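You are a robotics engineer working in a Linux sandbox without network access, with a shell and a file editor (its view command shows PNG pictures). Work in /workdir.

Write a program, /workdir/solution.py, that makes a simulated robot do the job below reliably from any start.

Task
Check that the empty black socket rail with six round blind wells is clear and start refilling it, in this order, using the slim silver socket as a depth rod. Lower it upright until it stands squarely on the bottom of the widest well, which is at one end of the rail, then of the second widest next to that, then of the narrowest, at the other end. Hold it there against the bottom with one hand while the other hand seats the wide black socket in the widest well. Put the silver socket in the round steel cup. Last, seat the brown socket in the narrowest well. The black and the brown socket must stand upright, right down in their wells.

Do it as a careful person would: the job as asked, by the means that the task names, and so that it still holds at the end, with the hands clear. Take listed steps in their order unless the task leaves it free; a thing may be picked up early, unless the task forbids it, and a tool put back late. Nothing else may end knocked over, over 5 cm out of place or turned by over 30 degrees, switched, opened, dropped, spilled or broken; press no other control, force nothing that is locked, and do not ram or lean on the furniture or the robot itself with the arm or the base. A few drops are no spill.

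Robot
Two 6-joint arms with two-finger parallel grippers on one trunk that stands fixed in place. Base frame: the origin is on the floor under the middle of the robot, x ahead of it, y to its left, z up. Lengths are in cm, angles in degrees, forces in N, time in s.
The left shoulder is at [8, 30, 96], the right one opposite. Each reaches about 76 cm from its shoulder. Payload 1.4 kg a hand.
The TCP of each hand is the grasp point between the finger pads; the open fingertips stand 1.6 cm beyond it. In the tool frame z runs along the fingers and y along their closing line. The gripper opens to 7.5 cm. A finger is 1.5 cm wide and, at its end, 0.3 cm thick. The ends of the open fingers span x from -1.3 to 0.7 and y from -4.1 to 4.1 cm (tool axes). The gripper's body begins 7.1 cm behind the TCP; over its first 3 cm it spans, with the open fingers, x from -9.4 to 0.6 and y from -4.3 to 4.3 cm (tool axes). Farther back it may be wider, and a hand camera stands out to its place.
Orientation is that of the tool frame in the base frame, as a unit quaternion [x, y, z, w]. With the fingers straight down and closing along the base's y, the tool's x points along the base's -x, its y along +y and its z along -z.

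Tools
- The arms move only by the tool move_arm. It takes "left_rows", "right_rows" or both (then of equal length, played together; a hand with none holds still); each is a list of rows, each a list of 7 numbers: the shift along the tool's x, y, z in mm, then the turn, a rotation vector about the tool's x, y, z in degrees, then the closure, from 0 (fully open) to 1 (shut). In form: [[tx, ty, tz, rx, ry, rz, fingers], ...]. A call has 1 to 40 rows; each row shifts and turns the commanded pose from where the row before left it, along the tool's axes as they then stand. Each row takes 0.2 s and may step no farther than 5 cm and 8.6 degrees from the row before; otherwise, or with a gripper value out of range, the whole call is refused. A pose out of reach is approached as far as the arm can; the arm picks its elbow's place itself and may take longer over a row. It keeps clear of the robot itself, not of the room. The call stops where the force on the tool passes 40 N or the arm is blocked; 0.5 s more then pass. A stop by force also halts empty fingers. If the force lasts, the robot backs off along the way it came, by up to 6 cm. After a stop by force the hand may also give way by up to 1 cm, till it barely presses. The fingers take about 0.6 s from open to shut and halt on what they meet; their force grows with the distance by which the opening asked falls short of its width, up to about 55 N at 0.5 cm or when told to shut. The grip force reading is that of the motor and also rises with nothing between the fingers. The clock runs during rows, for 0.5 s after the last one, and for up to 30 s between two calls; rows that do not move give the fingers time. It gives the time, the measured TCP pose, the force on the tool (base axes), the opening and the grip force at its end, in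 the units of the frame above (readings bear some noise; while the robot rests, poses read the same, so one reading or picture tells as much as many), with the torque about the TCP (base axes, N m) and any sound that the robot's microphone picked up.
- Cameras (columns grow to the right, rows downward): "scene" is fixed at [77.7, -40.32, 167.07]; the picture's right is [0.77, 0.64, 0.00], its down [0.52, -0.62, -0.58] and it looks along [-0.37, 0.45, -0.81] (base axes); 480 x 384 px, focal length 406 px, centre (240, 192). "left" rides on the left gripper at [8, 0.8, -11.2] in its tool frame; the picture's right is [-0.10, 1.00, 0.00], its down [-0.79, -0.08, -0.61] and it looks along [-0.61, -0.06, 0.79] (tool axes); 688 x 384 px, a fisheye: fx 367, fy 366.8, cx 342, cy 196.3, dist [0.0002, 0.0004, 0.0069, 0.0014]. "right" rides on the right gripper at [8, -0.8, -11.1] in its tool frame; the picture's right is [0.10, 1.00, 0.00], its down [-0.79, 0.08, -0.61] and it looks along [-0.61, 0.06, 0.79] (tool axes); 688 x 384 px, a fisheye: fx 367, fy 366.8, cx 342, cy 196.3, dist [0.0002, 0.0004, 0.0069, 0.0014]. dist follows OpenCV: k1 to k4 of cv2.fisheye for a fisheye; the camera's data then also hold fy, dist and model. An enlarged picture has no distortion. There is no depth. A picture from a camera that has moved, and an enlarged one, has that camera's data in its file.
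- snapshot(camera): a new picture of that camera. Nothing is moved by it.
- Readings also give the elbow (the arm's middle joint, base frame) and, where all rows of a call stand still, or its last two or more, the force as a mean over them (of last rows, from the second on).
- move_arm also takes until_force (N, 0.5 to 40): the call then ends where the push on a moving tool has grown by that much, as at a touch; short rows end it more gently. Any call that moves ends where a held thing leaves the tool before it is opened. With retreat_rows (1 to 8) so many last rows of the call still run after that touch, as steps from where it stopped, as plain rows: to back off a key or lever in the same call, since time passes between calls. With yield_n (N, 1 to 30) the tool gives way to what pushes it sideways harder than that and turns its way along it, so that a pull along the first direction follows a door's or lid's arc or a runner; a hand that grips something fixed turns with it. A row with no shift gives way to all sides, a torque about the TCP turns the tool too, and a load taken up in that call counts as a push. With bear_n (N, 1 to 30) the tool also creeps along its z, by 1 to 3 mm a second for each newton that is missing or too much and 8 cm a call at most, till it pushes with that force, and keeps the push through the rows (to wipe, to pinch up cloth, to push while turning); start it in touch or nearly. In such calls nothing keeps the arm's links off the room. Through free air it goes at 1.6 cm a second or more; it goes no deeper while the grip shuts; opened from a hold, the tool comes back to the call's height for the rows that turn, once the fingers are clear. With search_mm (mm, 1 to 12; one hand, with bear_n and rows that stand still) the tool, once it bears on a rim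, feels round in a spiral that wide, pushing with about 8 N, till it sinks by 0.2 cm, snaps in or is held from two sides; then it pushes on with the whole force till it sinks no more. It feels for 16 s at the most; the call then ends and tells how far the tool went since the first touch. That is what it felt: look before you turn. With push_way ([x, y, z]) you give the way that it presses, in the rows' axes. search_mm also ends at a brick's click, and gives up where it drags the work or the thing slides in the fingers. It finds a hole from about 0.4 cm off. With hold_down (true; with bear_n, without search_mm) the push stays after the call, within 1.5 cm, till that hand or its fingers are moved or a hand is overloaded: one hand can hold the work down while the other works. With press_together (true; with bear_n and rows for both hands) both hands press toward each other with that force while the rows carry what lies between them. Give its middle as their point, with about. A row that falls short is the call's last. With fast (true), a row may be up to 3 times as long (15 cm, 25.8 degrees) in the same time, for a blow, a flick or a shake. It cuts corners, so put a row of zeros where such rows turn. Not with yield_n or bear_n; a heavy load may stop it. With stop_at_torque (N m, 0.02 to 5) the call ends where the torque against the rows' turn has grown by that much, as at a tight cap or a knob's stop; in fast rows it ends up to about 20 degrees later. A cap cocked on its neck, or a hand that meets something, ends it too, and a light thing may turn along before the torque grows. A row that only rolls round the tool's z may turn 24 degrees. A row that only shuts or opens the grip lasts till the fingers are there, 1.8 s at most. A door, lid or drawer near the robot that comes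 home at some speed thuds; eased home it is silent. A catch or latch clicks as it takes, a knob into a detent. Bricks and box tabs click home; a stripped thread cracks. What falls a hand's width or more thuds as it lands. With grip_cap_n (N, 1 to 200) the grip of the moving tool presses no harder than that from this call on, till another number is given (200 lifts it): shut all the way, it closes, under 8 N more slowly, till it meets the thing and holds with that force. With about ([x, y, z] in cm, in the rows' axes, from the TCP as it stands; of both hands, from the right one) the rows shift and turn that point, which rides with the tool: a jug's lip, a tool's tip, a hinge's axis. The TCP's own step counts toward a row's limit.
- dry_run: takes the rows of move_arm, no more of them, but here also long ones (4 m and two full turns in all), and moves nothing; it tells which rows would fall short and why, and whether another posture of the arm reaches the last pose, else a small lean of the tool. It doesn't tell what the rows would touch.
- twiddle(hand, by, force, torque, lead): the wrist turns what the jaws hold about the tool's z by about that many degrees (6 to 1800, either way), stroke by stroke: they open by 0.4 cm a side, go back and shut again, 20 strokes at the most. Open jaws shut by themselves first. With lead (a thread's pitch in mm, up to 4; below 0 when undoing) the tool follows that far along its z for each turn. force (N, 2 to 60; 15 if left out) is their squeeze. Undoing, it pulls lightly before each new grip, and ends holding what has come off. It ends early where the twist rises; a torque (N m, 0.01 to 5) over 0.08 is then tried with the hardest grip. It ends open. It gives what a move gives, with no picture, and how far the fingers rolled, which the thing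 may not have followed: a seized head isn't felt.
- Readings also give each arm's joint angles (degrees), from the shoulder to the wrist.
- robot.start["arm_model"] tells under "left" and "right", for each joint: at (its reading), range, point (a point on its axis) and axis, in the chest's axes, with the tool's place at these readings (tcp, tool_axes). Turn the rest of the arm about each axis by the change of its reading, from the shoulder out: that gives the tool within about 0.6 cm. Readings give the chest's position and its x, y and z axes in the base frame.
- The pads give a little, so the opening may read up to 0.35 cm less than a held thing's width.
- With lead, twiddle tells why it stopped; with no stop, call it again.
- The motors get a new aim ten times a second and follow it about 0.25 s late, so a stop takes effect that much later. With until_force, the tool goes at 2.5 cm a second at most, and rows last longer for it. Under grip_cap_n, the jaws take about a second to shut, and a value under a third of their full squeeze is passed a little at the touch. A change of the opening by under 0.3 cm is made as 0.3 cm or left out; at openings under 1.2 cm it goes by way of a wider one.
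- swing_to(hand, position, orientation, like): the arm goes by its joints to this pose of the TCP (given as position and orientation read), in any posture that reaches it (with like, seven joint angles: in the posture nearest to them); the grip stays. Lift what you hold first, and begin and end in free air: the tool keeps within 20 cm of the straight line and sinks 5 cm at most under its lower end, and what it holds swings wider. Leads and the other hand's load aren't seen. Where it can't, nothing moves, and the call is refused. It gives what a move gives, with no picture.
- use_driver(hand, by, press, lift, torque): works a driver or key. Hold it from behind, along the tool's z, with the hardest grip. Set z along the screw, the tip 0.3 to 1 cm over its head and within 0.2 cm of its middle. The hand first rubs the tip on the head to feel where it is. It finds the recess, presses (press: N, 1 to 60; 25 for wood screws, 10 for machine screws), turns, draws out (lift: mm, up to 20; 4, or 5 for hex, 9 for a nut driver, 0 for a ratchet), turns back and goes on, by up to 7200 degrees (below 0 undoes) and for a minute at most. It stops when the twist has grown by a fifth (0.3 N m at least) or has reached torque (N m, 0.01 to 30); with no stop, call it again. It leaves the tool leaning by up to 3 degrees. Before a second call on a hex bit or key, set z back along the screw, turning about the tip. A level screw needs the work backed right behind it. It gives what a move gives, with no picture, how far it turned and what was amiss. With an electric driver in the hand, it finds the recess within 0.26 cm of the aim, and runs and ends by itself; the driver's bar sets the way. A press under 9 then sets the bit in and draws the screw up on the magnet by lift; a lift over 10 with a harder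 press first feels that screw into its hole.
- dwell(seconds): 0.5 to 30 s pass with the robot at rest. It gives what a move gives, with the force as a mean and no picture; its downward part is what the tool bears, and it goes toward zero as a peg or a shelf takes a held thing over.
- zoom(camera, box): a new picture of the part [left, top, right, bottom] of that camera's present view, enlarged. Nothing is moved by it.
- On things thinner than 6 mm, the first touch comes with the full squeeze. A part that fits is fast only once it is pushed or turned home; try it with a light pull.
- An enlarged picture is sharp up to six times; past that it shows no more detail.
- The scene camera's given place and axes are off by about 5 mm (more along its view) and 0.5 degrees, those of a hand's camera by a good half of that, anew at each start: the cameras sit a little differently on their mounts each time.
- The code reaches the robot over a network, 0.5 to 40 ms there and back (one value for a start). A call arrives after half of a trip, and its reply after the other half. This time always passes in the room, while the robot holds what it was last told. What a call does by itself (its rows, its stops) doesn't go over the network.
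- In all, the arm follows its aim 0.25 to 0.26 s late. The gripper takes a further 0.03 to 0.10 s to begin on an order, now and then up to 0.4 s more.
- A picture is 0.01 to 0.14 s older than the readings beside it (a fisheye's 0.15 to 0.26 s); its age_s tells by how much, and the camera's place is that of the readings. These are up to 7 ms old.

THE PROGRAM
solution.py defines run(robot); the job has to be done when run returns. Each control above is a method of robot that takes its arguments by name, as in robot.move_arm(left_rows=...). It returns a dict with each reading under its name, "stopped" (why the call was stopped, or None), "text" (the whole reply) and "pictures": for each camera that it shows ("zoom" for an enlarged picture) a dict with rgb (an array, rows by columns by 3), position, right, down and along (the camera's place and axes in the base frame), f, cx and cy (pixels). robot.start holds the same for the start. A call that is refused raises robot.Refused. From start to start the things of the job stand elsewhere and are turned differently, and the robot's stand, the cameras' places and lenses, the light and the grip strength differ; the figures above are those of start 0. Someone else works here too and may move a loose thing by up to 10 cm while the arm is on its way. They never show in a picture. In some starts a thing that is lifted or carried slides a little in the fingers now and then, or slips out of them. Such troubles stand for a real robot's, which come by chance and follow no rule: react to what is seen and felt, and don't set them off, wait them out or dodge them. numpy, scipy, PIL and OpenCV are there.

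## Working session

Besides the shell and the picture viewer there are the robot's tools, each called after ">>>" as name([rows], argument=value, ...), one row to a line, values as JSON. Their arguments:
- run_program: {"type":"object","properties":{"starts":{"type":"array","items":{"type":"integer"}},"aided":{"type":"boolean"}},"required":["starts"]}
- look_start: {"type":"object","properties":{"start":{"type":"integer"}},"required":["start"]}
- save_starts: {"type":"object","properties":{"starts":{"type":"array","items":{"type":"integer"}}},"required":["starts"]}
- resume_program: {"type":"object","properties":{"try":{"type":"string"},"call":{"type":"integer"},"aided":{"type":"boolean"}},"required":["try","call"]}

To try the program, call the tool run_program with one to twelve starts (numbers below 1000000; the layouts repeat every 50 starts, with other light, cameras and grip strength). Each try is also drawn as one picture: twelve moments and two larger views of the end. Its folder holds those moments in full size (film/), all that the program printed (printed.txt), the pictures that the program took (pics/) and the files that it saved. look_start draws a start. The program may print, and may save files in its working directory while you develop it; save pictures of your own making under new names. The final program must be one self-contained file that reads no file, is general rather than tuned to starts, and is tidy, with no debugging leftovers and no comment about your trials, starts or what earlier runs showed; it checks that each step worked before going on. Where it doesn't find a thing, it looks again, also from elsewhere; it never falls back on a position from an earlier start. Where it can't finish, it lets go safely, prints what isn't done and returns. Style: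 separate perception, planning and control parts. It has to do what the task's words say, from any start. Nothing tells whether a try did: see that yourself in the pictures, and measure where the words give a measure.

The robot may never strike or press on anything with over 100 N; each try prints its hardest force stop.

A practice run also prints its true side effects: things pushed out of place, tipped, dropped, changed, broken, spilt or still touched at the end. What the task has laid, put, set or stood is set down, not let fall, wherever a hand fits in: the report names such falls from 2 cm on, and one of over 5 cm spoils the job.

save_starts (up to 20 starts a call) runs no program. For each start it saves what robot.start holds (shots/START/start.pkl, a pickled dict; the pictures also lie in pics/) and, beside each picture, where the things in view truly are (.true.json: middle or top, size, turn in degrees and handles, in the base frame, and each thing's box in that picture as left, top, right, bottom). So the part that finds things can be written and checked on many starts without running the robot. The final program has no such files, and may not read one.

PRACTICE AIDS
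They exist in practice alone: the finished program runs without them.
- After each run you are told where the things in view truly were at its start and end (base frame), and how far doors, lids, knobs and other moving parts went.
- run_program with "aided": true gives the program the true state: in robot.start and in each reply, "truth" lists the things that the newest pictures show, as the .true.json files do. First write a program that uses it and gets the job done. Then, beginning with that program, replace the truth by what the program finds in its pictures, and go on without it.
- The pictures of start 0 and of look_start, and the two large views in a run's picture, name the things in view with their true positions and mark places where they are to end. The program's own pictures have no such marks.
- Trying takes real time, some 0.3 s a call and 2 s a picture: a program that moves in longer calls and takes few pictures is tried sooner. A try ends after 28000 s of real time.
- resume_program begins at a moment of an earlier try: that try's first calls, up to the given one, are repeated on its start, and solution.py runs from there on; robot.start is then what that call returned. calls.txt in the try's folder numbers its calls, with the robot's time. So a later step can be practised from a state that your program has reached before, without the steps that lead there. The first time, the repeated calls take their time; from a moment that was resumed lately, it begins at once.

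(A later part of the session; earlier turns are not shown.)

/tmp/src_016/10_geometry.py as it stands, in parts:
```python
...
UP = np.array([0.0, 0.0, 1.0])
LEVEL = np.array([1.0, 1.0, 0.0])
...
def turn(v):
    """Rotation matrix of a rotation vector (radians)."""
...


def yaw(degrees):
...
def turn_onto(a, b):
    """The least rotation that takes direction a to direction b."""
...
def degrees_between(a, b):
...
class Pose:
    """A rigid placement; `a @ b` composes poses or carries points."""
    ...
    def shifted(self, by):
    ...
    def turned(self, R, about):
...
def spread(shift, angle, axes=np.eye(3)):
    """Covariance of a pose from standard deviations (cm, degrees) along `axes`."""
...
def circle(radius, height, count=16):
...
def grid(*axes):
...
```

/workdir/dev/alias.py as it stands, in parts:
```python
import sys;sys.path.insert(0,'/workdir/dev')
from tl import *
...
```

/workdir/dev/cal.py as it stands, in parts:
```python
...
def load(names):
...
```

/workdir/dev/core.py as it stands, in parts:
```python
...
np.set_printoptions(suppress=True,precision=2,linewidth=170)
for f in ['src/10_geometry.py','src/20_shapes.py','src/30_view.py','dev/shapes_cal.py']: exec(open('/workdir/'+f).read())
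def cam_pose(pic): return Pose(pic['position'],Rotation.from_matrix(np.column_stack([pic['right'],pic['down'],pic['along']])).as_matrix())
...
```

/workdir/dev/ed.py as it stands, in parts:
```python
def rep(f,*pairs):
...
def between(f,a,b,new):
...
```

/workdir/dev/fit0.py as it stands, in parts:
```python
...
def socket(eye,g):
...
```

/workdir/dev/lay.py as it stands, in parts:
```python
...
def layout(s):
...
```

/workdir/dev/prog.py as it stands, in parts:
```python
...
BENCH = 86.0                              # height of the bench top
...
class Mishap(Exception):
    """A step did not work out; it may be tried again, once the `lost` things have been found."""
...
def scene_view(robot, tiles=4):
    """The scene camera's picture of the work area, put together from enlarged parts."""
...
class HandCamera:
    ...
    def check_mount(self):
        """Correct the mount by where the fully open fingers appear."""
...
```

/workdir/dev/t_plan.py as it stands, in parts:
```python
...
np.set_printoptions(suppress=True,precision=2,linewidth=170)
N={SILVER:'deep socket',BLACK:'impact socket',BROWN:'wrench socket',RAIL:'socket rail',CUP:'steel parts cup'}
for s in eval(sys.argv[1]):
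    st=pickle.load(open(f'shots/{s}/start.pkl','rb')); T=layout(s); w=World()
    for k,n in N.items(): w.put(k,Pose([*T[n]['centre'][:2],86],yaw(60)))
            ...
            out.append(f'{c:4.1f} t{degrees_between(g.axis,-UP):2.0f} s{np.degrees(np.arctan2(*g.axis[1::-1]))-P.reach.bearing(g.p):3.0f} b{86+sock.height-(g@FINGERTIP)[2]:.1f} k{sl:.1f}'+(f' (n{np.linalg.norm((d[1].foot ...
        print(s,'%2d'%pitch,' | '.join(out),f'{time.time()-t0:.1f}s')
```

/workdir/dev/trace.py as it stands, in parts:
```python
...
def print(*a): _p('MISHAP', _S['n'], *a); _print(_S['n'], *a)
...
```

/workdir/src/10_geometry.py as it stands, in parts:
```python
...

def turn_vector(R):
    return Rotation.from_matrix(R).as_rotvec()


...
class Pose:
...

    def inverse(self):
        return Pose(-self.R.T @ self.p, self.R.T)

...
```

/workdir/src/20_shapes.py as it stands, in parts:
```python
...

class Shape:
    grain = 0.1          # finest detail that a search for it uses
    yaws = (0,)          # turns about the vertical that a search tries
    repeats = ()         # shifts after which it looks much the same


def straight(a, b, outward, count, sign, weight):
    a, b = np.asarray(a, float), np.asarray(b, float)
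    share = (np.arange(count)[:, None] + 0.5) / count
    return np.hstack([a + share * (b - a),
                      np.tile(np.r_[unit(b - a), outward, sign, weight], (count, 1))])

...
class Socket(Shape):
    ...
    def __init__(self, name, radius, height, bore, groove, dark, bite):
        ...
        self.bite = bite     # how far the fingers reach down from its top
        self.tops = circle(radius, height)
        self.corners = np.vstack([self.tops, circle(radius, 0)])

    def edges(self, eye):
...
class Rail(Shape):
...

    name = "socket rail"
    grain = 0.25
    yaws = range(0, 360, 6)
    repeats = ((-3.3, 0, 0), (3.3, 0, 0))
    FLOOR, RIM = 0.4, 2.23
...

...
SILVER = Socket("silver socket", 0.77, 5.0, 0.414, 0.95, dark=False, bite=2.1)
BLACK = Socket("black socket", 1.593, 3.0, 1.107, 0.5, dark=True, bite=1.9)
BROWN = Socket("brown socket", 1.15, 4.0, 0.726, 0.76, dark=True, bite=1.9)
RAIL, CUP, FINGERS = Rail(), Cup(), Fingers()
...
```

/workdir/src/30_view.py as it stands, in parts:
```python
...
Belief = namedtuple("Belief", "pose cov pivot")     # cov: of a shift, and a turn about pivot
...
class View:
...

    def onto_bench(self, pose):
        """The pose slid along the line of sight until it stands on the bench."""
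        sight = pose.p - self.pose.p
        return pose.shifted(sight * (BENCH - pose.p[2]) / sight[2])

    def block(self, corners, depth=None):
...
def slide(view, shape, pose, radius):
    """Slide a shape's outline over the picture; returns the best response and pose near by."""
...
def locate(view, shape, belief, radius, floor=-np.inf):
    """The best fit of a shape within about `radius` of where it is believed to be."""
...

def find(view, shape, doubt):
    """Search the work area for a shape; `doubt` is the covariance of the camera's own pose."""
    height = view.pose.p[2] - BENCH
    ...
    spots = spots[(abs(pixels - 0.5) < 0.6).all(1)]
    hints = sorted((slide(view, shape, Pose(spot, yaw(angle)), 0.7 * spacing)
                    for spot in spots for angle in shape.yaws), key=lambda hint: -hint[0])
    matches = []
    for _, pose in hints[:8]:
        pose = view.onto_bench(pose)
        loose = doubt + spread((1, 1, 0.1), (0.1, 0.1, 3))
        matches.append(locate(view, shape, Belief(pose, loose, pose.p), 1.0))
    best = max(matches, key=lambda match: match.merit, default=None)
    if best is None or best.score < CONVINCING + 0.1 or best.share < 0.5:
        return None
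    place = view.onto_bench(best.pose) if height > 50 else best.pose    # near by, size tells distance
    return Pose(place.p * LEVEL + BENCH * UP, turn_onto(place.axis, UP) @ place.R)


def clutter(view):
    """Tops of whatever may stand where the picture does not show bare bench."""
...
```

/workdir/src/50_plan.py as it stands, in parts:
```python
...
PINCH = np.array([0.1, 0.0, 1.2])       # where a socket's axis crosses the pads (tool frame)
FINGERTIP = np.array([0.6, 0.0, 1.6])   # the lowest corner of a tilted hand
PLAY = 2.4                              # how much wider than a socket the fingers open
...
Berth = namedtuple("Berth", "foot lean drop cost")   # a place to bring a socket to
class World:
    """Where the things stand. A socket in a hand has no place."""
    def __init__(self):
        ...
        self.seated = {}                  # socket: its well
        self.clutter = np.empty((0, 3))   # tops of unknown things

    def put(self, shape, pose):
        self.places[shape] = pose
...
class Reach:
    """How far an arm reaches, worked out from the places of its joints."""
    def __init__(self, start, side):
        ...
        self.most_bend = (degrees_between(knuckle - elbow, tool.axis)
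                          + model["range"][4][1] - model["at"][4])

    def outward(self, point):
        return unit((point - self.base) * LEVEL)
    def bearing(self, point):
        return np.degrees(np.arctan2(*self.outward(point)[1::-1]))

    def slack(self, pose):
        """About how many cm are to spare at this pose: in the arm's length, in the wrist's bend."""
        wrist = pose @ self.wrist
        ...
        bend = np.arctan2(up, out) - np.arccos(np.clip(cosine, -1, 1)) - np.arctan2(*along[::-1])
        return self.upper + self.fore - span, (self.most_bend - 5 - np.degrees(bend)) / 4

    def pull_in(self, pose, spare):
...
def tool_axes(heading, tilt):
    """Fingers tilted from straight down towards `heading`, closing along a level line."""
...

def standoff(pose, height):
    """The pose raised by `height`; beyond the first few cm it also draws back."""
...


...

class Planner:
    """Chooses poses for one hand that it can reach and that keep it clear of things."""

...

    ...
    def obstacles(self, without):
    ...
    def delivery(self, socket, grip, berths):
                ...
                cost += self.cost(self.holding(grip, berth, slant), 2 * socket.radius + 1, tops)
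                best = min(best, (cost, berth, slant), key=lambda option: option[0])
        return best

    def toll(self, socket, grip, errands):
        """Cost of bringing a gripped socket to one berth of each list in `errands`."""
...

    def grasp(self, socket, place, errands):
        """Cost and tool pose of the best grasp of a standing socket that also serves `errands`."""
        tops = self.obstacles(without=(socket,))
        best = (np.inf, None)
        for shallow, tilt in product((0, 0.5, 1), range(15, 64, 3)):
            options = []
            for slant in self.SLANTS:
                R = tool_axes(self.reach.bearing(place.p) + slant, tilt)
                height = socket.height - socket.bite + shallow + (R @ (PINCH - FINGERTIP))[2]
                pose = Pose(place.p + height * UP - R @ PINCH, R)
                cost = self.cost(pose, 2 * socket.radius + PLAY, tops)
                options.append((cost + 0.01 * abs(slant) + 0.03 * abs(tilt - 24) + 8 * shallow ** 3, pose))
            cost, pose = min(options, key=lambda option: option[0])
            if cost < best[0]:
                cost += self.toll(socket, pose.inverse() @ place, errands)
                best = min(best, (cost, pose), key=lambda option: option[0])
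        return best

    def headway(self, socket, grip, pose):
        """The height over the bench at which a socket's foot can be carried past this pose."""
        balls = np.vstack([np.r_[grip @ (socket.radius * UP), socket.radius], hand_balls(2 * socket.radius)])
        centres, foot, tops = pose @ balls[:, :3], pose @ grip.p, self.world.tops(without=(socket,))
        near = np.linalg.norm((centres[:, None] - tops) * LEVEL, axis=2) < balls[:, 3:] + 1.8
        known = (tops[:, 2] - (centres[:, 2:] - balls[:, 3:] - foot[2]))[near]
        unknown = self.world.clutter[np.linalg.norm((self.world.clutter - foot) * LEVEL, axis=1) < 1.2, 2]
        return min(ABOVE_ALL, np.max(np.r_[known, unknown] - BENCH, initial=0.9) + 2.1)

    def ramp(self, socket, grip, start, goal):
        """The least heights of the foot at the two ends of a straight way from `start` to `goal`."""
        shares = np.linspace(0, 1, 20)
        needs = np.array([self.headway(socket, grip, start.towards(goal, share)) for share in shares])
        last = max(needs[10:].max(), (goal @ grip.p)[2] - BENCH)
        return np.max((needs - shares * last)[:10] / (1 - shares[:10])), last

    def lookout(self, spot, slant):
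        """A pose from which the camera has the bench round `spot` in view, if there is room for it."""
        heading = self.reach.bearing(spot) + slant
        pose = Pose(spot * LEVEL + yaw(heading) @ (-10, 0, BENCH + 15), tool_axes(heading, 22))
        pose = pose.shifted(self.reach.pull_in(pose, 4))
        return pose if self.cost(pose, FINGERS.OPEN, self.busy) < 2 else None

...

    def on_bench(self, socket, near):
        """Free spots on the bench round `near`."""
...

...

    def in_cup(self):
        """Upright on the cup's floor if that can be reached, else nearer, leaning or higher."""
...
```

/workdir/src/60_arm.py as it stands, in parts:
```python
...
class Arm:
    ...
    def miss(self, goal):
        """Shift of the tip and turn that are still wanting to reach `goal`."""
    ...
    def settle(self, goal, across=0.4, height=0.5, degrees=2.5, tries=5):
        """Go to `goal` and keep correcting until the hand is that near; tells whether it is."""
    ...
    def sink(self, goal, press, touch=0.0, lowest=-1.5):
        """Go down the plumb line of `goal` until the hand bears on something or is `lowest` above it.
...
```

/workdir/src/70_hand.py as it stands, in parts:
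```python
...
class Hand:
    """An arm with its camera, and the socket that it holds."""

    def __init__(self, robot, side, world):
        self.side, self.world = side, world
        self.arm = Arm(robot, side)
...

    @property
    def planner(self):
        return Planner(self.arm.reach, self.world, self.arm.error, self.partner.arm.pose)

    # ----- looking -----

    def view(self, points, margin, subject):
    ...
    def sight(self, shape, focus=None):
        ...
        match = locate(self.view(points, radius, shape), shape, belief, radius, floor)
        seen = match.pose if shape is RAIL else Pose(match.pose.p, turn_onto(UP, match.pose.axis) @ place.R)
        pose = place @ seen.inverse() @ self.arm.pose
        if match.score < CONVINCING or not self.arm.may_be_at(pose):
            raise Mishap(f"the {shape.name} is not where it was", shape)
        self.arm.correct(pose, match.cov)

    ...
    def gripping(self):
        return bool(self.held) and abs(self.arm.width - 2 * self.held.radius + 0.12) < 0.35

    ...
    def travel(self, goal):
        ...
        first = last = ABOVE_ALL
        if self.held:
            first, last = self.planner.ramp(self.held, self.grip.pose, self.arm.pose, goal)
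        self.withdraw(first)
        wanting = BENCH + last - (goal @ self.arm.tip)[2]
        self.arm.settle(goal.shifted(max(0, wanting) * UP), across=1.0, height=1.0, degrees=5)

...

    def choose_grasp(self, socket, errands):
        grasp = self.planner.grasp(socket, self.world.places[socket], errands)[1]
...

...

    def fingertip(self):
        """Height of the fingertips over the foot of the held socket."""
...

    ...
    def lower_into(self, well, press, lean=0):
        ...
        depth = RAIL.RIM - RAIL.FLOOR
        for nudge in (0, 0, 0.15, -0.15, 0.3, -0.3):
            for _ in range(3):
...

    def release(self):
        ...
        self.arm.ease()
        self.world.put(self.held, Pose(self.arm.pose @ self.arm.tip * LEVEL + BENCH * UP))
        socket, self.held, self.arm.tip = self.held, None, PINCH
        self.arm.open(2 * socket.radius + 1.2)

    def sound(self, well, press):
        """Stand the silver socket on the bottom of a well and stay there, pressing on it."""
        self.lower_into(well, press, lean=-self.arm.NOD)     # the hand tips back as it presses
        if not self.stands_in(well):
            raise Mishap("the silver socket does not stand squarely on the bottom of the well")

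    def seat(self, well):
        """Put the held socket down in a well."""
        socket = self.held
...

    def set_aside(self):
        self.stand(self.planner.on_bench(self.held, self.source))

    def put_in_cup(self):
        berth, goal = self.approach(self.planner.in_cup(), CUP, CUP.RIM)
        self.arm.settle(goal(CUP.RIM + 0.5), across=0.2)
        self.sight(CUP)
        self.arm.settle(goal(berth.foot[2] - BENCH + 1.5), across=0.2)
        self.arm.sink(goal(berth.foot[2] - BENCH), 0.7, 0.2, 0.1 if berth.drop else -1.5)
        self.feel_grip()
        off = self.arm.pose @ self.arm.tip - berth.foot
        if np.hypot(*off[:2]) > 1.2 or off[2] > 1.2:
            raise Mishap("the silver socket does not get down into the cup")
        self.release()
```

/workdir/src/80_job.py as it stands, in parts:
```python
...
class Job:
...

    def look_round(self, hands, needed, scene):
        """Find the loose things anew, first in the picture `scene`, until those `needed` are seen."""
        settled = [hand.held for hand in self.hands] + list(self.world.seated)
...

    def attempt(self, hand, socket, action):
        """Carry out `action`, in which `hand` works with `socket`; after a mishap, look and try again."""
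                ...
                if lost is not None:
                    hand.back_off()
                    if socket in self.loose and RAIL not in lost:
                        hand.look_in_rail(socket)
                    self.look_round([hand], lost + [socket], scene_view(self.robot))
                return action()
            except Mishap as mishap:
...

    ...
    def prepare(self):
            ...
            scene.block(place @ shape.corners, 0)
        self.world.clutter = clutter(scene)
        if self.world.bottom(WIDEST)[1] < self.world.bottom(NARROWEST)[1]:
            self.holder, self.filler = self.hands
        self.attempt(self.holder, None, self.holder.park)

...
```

```bash
cd /workdir && cp -r src /tmp/src_021 && cat > /tmp/e.py <<'E'
import sys; sys.path.insert(0,'/workdir/dev')
from ed import *
rep('src/10_geometry.py',
('''def turn_vector(R):''','''def heading_of(v):
    return np.degrees(np.arctan2(v[1], v[0]))


def turn_vector(R):'''),
('''    def inverse(self):
''','''    @property
    def lying(self):
        return self.lean > 50

    def inverse(self):
'''))
rep('src/20_shapes.py',
('''    grain = 0.1          # finest detail that a search for it uses
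    yaws = (0,)          # turns about the vertical that a search tries
    repeats = ()         # shifts after which it looks much the same
''','''    grain = 0.1          # finest detail that a search for it uses
    ways = [Pose()]      # how it may stand on a spot
    fallen = []          # and how it may lie there
    repeats = ()         # shifts after which it looks much the same

    def resting(self, pose):
        """The pose near this one in which it rests on the bench."""
        axis, height = (pose.axis * LEVEL, self.radius) if self.fallen and pose.lying else (UP, 0)
        return Pose(pose.p * LEVEL + (BENCH + height) * UP, turn_onto(pose.axis, axis) @ pose.R)
'''),
('''        self.tops = circle(radius, height)
        self.corners = np.vstack([self.tops, circle(radius, 0)])
''','''        self.tops = self.corners = np.vstack([circle(radius, height), circle(radius, 0)])
        self.fallen = [Pose(R=yaw(angle)) @ Pose((-height / 2, 0, radius), ON_ITS_SIDE)
                       for angle in range(0, 360, 15)]

    def span(self, grip):
        """Its size between the fingers, when it has the pose `grip` in the tool frame."""
        return self.height if abs(grip.axis[1]) > 0.7 else 2 * self.radius
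'''),
("    yaws = range(0, 360, 6)\n","    ways = [Pose(R=yaw(angle)) for angle in range(0, 360, 6)]\n"),
('''class Shape:''','''ON_ITS_SIDE = turn([0, np.pi / 2, 0])


class Shape:'''))
rep('src/30_view.py',
('''    def onto_bench(self, pose):
        """The pose slid along the line of sight until it stands on the bench."""
        sight = pose.p - self.pose.p
        return pose.shifted(sight * (BENCH - pose.p[2]) / sight[2])
''','''    def onto_bench(self, shape, pose):
        """The pose slid along the line of sight until the shape rests on the bench."""
        sight = pose.p - self.pose.p
        return pose.shifted(sight * (shape.resting(pose).p - pose.p)[2] / sight[2])
'''),
('''def find(view, shape, doubt):
    """Search''','''def find(view, shape, doubt, may_have_fallen):
    """Search'''),
('''    hints = sorted((slide(view, shape, Pose(spot, yaw(angle)), 0.7 * spacing)
                    for spot in spots for angle in shape.yaws), key=lambda hint: -hint[0])
    matches = []
    for _, pose in hints[:8]:
        pose = view.onto_bench(pose)
        loose = doubt + spread((1, 1, 0.1), (0.1, 0.1, 3))
        matches.append(locate(view, shape, Belief(pose, loose, pose.p), 1.0))
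''','''    matches = []
    for ways, askew in ((shape.ways, 3), (shape.fallen if may_have_fallen else [], 6)):
        hints = [slide(view, shape, way.shifted(spot), 0.7 * spacing) for spot in spots for way in ways]
        for _, pose in sorted(hints, key=lambda hint: -hint[0])[:8]:
            pose = view.onto_bench(shape, pose)
            loose = doubt + spread((1, 1, 0.1), (0.1, 0.1, askew))
            matches.append(locate(view, shape, Belief(pose, loose, pose.p), 1.0))
'''),
('''    place = view.onto_bench(best.pose) if height > 50 else best.pose    # near by, size tells distance
    return Pose(place.p * LEVEL + BENCH * UP, turn_onto(place.axis, UP) @ place.R)
''','''    near_by = height < 50       # then its size tells its distance
    return shape.resting(best.pose if near_by else view.onto_bench(shape, best.pose))
'''))
rep('src/50_plan.py',
('''        self.clutter = np.empty((0, 3))   # tops of unknown things
''','''        self.clutter = np.empty((0, 3))   # tops of unknown things
        self.front = np.inf               # the least x at which there is known to be bench
'''),
('''                          + model["range"][4][1] - model["at"][4])
''','''                          + model["range"][4][1] - model["at"][4])
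        self.most_roll = model["range"][6][1]
'''),
("        return np.degrees(np.arctan2(*self.outward(point)[1::-1]))","        return heading_of(point - self.base)"),
('''at this pose: in the arm's length, in the wrist's bend."""''','''at this pose: in the arm's length, the wrist's bend and its roll."""'''),
('''        return self.upper + self.fore - span, (self.most_bend - 5 - np.degrees(bend)) / 4
''','''        roll = 90 - heading_of(np.cross(UP, plane[0]) @ pose.R)
        return (self.upper + self.fore - span, (self.most_bend - 5 - np.degrees(bend)) / 4,
                (self.most_roll - 5 - abs((roll + 180) % 360 - 180)) / 4)
'''),
('''def standoff(pose, height):''','''def pinching(point, R):
    """The tool pose with axes `R` that has `point` between its pads, or as nearly as the bench allows."""
    pose = Pose(point - R @ PINCH, R)
    lowest = (pose @ [FINGERTIP, FINGERTIP - (1.6, 0, 0)])[:, 2].min()
    return pose.shifted(max(0, BENCH + 0.25 - lowest) * UP)


def standoff(pose, height):'''))
between('src/50_plan.py','    def grasp(self, socket, place, errands):','    def headway(','''    def grasp(self, socket, place, errands):
        """Cost and tool pose of the best grasp of a socket by its top that also serves `errands`."""
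        tops = self.obstacles(without=(socket,))
        sides = [(0.01 * abs(slant), yaw(self.reach.bearing(place.p) + slant)) for slant in self.SLANTS]
        if place.lying:
            sides = [(0, yaw(heading_of(place.axis)) @ ON_ITS_SIDE)]
        best = (np.inf, None)
        for shallow, tilt in product((0, 0.5, 1), range(15, 64, 3)):
            R = tool_axes(0, tilt)
            point = place @ ((socket.height - socket.bite + shallow + (R @ (PINCH - FINGERTIP))[2]) * UP)
            options = [(cost, pinching(point, side @ R)) for cost, side in sides]
            cost, pose = cheapest((cost + self.cost(pose, 2 * socket.radius + PLAY, tops), pose)
                                  for cost, pose in options)
            cost += 0.03 * abs(tilt - 24) + 8 * shallow ** 3
            if cost < best[0]:
                best = cheapest([best, (cost + self.toll(socket, pose.inverse() @ place, errands), pose)])
        return best

    def shunt(self, socket, place):
        """Tool poses that take a lying socket and lay it where it can be stood up, or nearer to that.

        The wrist can stand it up only if it lies close by and across the arm.
        """
        tops, middle = self.obstacles(without=(socket,)), place @ (socket.height / 2 * UP)
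        moves = []
        for berth in self.on_bench(socket, self.reach.base + 44 * self.reach.outward(middle))[:16]:
            for across in (-105, -90, -55, 55, 90, 105):
                swing = self.reach.bearing(berth.foot) + across - heading_of(place.axis)
                move = Pose().turned(yaw(swing), middle).shifted((berth.foot - middle) * LEVEL)
                moves.append((berth.cost + min(15, self.grasp(socket, move @ place, [])[0]), move))
        options = [(np.inf, None)]
        for angle, tilt in product(range(0, 360, 90), range(0, 60, 10)):
            pick = pinching(middle, tool_axes(heading_of(place.axis) + angle, tilt))
            width = socket.span(pick.inverse() @ place) + PLAY
            first = self.cost(pick, width, tops)
            options += [(first + cost + self.cost(move @ pick, width, tops), (pick, move @ pick))
                        for cost, move in moves if first < np.inf and move.gap(Pose())[1] < 130]
        return cheapest(options)[1]

''')
rep('src/50_plan.py',
("                best = min(best, (cost, berth, slant), key=lambda option: option[0])","                best = cheapest([best, (cost, berth, slant)])"),
('''class Planner:''','''def cheapest(options):
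    return min(options, key=lambda option: option[0])


class Planner:'''))
between('src/50_plan.py','    def on_bench(self','    def in_cup(','''    def on_bench(self, socket, near, leans=(0,)):
        """Free spots on the bench round `near`."""
        def gap(spot, tops):
            return np.linalg.norm((tops - spot) * LEVEL, axis=1).min(initial=99)

        tops, steps, berths = self.world.tops(without=(socket,)), np.arange(-9, 10, 3), []
        for spot in near * LEVEL + grid(steps, steps, (BENCH,)):
            inland = spot[0] - self.world.front
            if inland > 0 and gap(spot, tops) > socket.radius + 1.5:
                cost = (0.1 * np.linalg.norm((spot - near) * LEVEL) + 0.2 * max(0, 3 - inland)
                        + 0.3 * max(0, 6 - gap(spot, tops)) + max(0, 3 - gap(spot, self.world.clutter)))
                berths += [Berth(spot, lean, 0, cost + 0.1 * abs(lean)) for lean in leans]
        return sorted(berths, key=lambda berth: berth.cost)

''')
rep('src/70_hand.py',
("        seen = match.pose if shape is RAIL else Pose(match.pose.p, turn_onto(UP, match.pose.axis) @ place.R)\n",
 "        seen = match.pose\n        if shape is not RAIL:       # a round thing doesn't tell how it is turned\n            seen = Pose(seen.p, turn_onto(place.axis, seen.axis) @ place.R)\n"),
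("abs(self.arm.width - 2 * self.held.radius + 0.12) < 0.35","abs(self.arm.width - self.held.span(self.grip.pose) + 0.12) < 0.35"),
('''            if self.held:
                pose = self.arm.pose
                self.arm.sink(pose.shifted((BENCH - (pose @ self.arm.tip)[2]) * UP), 0.7)
                self.release()
''','''            if self.held:
                self.let_down()
'''),
("(0, 0, 0.15, -0.15, 0.3, -0.3):","(-0.15, -0.15, -0.3, 0, -0.2, 0.15):      # a hand splays outward as it presses"),
('''        self.world.put(self.held, Pose(self.arm.pose @ self.arm.tip * LEVEL + BENCH * UP))
        socket, self.held, self.arm.tip = self.held, None, PINCH
        self.arm.open(2 * socket.radius + 1.2)
''','''        socket, self.held, self.arm.tip = self.held, None, PINCH
        self.world.put(socket, socket.resting(self.arm.pose @ self.grip.pose))
        self.arm.open(socket.span(self.grip.pose) + 1.2)

    def let_down(self):
        """Lower the socket, just as it is held, until it bears on something, and let go."""
        pose = self.arm.pose
        lowest = (pose @ self.grip.pose @ self.held.corners)[:, 2].min()
        self.arm.sink(pose.shifted((BENCH - lowest) * UP), 0.7, 0.8, -2.5)
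        self.release()
'''),
('''    def set_aside(self):
        self.stand(self.planner.on_bench(self.held, self.source))
''','''    def set_aside(self):
        """Stand the held socket in a free spot; if it isn't held for that, lay it down."""
        berths = self.planner.on_bench(self.held, self.source, self.LEANS)
        if self.planner.toll(self.held, self.grip.pose, [berths]) < np.inf:
            return self.stand(berths)
        self.let_down()
        raise Mishap(f"the {self.side} hand had to lay its socket down")

    def stand_up(self, socket):
        """Stand a fallen socket up, or else lay it so that this becomes possible."""
        place = self.world.places[socket]
        errands = [self.planner.on_bench(socket, place.p, self.LEANS)]
        if self.planner.grasp(socket, place, errands)[0] < 8:
            self.take(socket, errands)
            self.withdraw()
            return self.set_aside()
        poses = self.planner.shunt(socket, place)
        self.pick(socket, lambda: poses and poses[0])
        self.travel(poses[1])
        self.let_down()
'''),
('''    """An arm with its camera, and the socket that it holds."""
''','''    """An arm with its camera, and the socket that it holds."""

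    LEANS = (0, -5, -10)     # from which a socket that is let go on the bench still rights itself
'''))
between('src/70_hand.py','    def choose_grasp(','    def fingertip(','''    def pick(self, socket, plan):
        """Go to a socket by eye, close the fingers on it and lift it; `plan` gives the grasp."""
        place, grasp = self.world.places[socket], plan()
        if grasp is None:
            raise Mishap(f"the {self.side} hand has no way to take the {socket.name}")
        self.arm.cov = self.arm.cov + spread((1, 1, 0.3), 0.5)
        self.travel(standoff(grasp, 9))
        if not self.camera.checked:
            self.arm.open(FINGERS.OPEN)
            self.camera.check_mount()
        self.sight(socket)
        grasp = plan() or grasp
        self.arm.open(socket.span(grasp.inverse() @ place) + PLAY)
        for height in (5, 2.9):
            self.arm.settle(standoff(grasp, height), across=0.25)
            self.sight(socket)
        for height in (0.8, 0, 0):
            self.arm.settle(standoff(grasp, height), across=0.12, height=0.25, degrees=1.5)
            self.sight(socket)
        if np.linalg.norm(self.arm.miss(grasp)[0]) > 0.6:
            raise Mishap(f"the {self.side} hand did not get round the {socket.name}")
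        self.held, self.source, self.toll = socket, self.world.take(socket).p, 0.0
        self.grip = Belief(self.arm.pose.inverse() @ place, spread(0.15, 2.5), PINCH)
        self.arm.open(0)
        self.grip = self.grip._replace(pose=self.arm.pose.inverse() @ place)
        self.arm.tip = self.grip.pose.p
        self.feel_grip()
        self.arm.rise(2.2)
        self.check_grip()
        return grasp.inverse() @ place

    def take(self, socket, errands):
        """Take up a socket in a way that suits the berths in `errands`."""
        grip = self.pick(socket, lambda: self.planner.grasp(socket, self.world.places[socket], errands)[1])
        self.toll = self.planner.toll(socket, grip, errands)

''')
rep('src/80_job.py',
("find(view, shape, doubt)","find(view, shape, doubt, shape is handled)"),
('''    def look_round(self, hands, needed, scene):
''','''    def look_round(self, hands, needed, scene, handled=None):
'''),
('''    def attempt(self, hand, socket, action):''','''    def recover(self, hand, socket, lost):
        """After a mishap: get clear, see where things are, and stand `socket` up if it has fallen."""
        hand.back_off()
        if socket in self.loose and RAIL not in lost:
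            hand.look_in_rail(socket)
        for _ in range(5):
            self.look_round([hand], lost + [socket], scene_view(self.robot), socket)
            if not self.world.places.get(socket, Pose()).lying:
                return
            hand.park()
            hand.stand_up(socket)
            hand.park()
        raise Mishap(f"the {socket.name} can't be stood up")

    def attempt(self, hand, socket, action):'''),
('''                    hand.back_off()
                    if socket in self.loose and RAIL not in lost:
                        hand.look_in_rail(socket)
                    self.look_round([hand], lost + [socket], scene_view(self.robot))
''','''                    self.recover(hand, socket, lost)
'''),
('''        self.world.clutter = clutter(scene)
''','''        self.world.clutter = clutter(scene)
        self.world.front = min(place.p[0] for place in self.world.places.values())
'''))
E
python3 /tmp/e.py && dev/build.sh && python3 dev/t_plan.py "(1,8,29,25)" && cat > dev/t_lying.py <<'E'
import sys,pickle,time; sys.path.insert(0,'dev'); from prog import *; from lay import layout; from kin import Kin
np.set_printoptions(suppress=True,precision=1,linewidth=170)
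N={SILVER:'deep socket',BLACK:'impact socket',BROWN:'wrench socket',RAIL:'socket rail',CUP:'steel parts cup'}
rng=np.random.default_rng(0); tally={}
for s in eval(sys.argv[1]):
    st=pickle.load(open(f'shots/{s}/start.pkl','rb')); T=layout(s); out=[]
    for side,sock in (('left',SILVER),('right',SILVER),('left',BLACK),('right',BROWN)):
        w=World()
        for k,n in N.items(): w.put(k,Pose([*T[n]['centre'][:2],86],yaw(60)))
        w.front=min(p.p[0] for p in w.places.values())
        P=Planner(Reach(st,side),w,Pose(),Pose([29,-30 if side=='left' else 30,103],tool_axes(0,25)))
        while True:
            place=sock.fallen[rng.integers(24)].shifted(w.places[sock].p+np.r_[rng.normal(2,3),rng.normal(0,3),0])
            if np.linalg.norm(((place@sock.corners)[:,None]-w.tops([sock]))[...,:2],axis=2).min()>.3 and place.p[0]>w.front-1: break
        t0=time.time(); o=f'{side[0]} {sock.name[:3]} r{np.linalg.norm((place.p-P.reach.base)[:2]):.0f} d{(heading_of(place.axis)-P.reach.bearing(place.p)+180)%360-180:.0f}'; res='FAIL'
        for i in range(4):
            c,g=P.grasp(sock,place,[P.on_bench(sock,place.p,(0,-5,-10))])
            if c<8: o+=f' up{c:.1f}'; res=i; break
            poses=P.shunt(sock,place)
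            if not poses: o+=' NONE'; break
            a,b=poses; place=b@a.inverse()@place; o+=f' [t{degrees_between(a.axis,-UP):.0f} r{np.linalg.norm((place.p-P.reach.base)[:2]):.0f} d{(heading_of(place.axis)-P.reach.bearing(place.p)+180)%360-180:.0f}]'
        out.append(o); tally[res]=tally.get(res,0)+1
    print(s,' | '.join(out),f'{time.time()-t0:.1f}s')
print(tally)
E
python3 dev/t_lying.py "range(0,20)"
```

```text
1490 dev/prog.py
1 -5  2.8 t60 s  0 b1.6 k2.1 |  7.1 t57 s  0 b1.6 k11.6 (n2.8 l10 d1.4) |  5.0 t54 s  0 b1.4 k0.2 |  0.4 t36 s  0 b1.9 k2.9 3.2s
1  0  1.0 t57 s  0 b2.1 k3.0 |  5.7 t54 s  0 b1.6 k12.4 (n1.0 l10 d0.7) |  2.2 t51 s  0 b1.9 k1.1 |  0.3 t33 s  0 b1.9 k3.7 3.1s
1  5  0.9 t54 s -0 b2.1 k3.7 |  4.1 t51 s  0 b2.1 k13.3 (n0.0 l10 d0) |  0.9 t51 s  0 b1.9 k3.0 |  0.1 t27 s  0 b1.9 k3.2 2.8s
8 -5  1.3 t57 s  0 b2.1 k2.5 |  6.9 t57 s  0 b1.6 k10.0 (n2.8 l10 d1.4) |  2.4 t51 s  0 b1.9 k1.0 |  0.5 t42 s -0 b1.9 k3.9 3.3s
8  0  1.0 t54 s  0 b2.1 k3.2 |  5.2 t54 s  0 b1.6 k10.7 (n1.0 l10 d0.7) |  0.9 t51 s  0 b1.9 k2.9 |  0.4 t36 s  0 b1.9 k3.4 3.3s
8  5  0.7 t48 s -0 b2.1 k3.1 |  3.6 t51 s  0 b2.1 k11.7 (n0.0 l10 d0) |  0.7 t48 s  0 b1.9 k3.7 |  0.2 t30 s -0 b1.9 k2.9 2.6s
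29 -5  1.0 t57 s  0 b2.1 k2.9 | 10.4 t48 s  0 b1.6 k6.1 (n2.8 l20 d1.4) |  3.1 t51 s  0 b1.9 k0.6 |  0.5 t42 s  0 b1.9 k3.9 3.1s
29  0  0.9 t54 s -0 b2.1 k3.6 |  8.0 t57 s  0 b1.6 k12.0 (n2.8 l10 d1.4) |  1.1 t51 s  0 b1.9 k2.6 |  0.4 t36 s  0 b1.9 k3.4 2.4s
29  5  0.7 t48 s -0 b2.1 k3.1 |  6.9 t57 s  0 b1.6 k13.9 (n2.8 l10 d1.4) |  0.8 t48 s  0 b1.9 k3.3 |  0.2 t30 s  0 b1.9 k2.9 2.7s
25 -5  0.4 t36 s -0 b2.1 k4.0 |  0.3 t33 s  0 b2.1 k5.5 (n0.0 l0 d0) |  0.3 t33 s  0 b1.9 k3.4 |  0.1 t27 s  0 b1.9 k3.2 0.7s
25  0  0.2 t30 s  0 b2.1 k3.4 |  0.2 t30 s  0 b2.1 k6.3 (n0.0 l0 d0) |  0.1 t27 s  0 b1.9 k2.8 |  0.0 t24 s  0 b1.9 k4.0 0.6s
25  5  0.0 t24 s -0 b2.1 k2.9 |  0.0 t24 s  0 b2.1 k5.7 (n0.0 l0 d0) |  0.0 t24 s  0 b1.9 k3.6 |  0.0 t24 s  0 b1.9 k6.1 0.7s
0 l sil r47 d-31 [t30 r45 d-108] up0.9 | r sil r56 d-172 [t30 r45 d-108] up1.0 | l bla r53 d-133 [t30 r44 d-107] up0.7 | r bro r44 d66 [t10 r45 d107] up0.7 1.3s
1 l sil r47 d-40 [t20 r50 d-108] up0.7 | r sil r52 d-104 [t30 r49 d-108] up2.3 | l bla r64 d73 [t50 r44 d107] up0.7 | r bro r54 d121 [t30 r45 d107] up0.7 1.2s
2 l sil r42 d35 [t10 r45 d108] up1.0 | r sil r47 d-135 [t30 r42 d-108] up1.2 | l bla r52 d141 [t30 r44 d-107] up0.7 | r bro r47 d-98 up3.1 0.1s
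3 l sil r50 d-85 [t20 r51 d-108] up0.9 | r sil r46 d100 [t20 r45 d108] up1.1 | l bla r45 d137 [t20 r44 d107] up0.7 | r bro r59 d-133 [t40 r39 d-108] up0.7 1.2s
4 l sil r54 d-134 [t40 r50 d-108] up1.2 | r sil r58 d68 [t40 r50 d108] up1.1 | l bla r58 d-30 [t40 r43 d92] up3.4 | r bro r48 d112 up1.1 0.0s
5 l sil r52 d-54 [t30 r50 d-108] up0.7 | r sil r55 d157 [t40 r50 d108] up1.0 | l bla r53 d56 [t40 r44 d107] up0.7 | r bro r57 d179 [t30 r45 d-107] up0.7 1.1s
6 l sil r50 d-178 [t40 r49 d-108] up0.9 | r sil r48 d-84 [t30 r40 d-94] up2.8 | l bla r40 d-100 up0.7 | r bro r45 d158 [t20 r43 d-108] up1.0 1.5s
7 l sil r46 d-123 up0.8 | r sil r62 d75 NONE | l bla r43 d-24 [t20 r44 d-107] up0.8 | r bro r47 d126 up2.3 0.0s
8 l sil r54 d-140 [t30 r50 d-108] up0.8 | r sil r54 d-69 [t30 r50 d-108] up1.0 | l bla r49 d-20 [t40 r44 d-107] up0.7 | r bro r52 d-63 [t30 r45 d-107] up0.7 1.2s
9 l sil r56 d-134 [t40 r49 d-108] up1.1 | r sil r43 d-76 [t10 r45 d-108] up2.3 | l bla r41 d-44 [t10 r44 d-107] up0.7 | r bro r52 d28 [t30 r38 d93] up3.0 1.1s
10 l sil r48 d-3 [t20 r44 d93] up3.7 | r sil r62 d-147 [t40 r49 d-108] up1.0 | l bla r48 d109 up0.7 | r bro r53 d-24 [t50 r49 d-107] up1.0 0.7s
11 l sil r57 d-29 [t40 r50 d-57] [t30 r50 d-108] up1.1 | r sil r50 d43 [t30 r50 d108] up0.9 | l bla r46 d99 up2.0 | r bro r46 d4 [t10 r45 d-107] up1.0 1.2s
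12 l sil r49 d-136 [t20 r45 d-108] up0.7 | r sil r59 d-150 [t40 r49 d108] up0.7 | l bla r38 d-14 [t10 r44 d107] up0.7 | r bro r48 d31 [t30 r45 d107] up0.7 1.3s
13 l sil r51 d-176 [t40 r49 d-108] up0.7 | r sil r40 d-168 [t10 r45 d108] up0.7 | l bla r37 d25 [t10 r44 d107] up0.7 | r bro r34 d-76 up3.8 0.2s
14 l sil r58 d-160 [t40 r50 d-108] up0.9 | r sil r55 d-163 [t40 r49 d108] up0.9 | l bla r65 d-35 NONE | r bro r59 d2 [t40 r46 d-57] [t20 r50 d-107] up1.6 1.9s
15 l sil r52 d80 [t30 r48 d108] up0.7 | r sil r66 d151 [t50 r50 d108] up0.9 | l bla r42 d-101 up0.8 | r bro r45 d165 [t20 r45 d-107] up1.1 1.3s
16 l sil r49 d-136 [t20 r45 d-108] up0.7 | r sil r52 d59 [t30 r49 d108] up0.7 | l bla r36 d47 [t10 r44 d107] up0.7 | r bro r59 d-129 [t40 r45 d-107] up0.7 1.1s
17 l sil r64 d-118 NONE | r sil r47 d39 [t30 r47 d108] up0.8 | l bla r69 d-160 NONE | r bro r49 d169 [t20 r45 d-107] up0.7 1.2s
18 l sil r46 d-80 [t10 r45 d-108] up0.7 | r sil r58 d-146 [t30 r49 d108] up0.7 | l bla r58 d-141 [t40 r44 d107] up0.7 | r bro r44 d-74 [t10 r45 d-107] up0.7 1.4s
19 l sil r58 d74 [t40 r50 d108] up0.8 | r sil r55 d50 [t40 r50 d108] up0.9 | l bla r69 d-109 NONE | r bro r46 d-129 up3.2 0.0s
{1: 63, 0: 10, 'FAIL': 5, 2: 2}
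```

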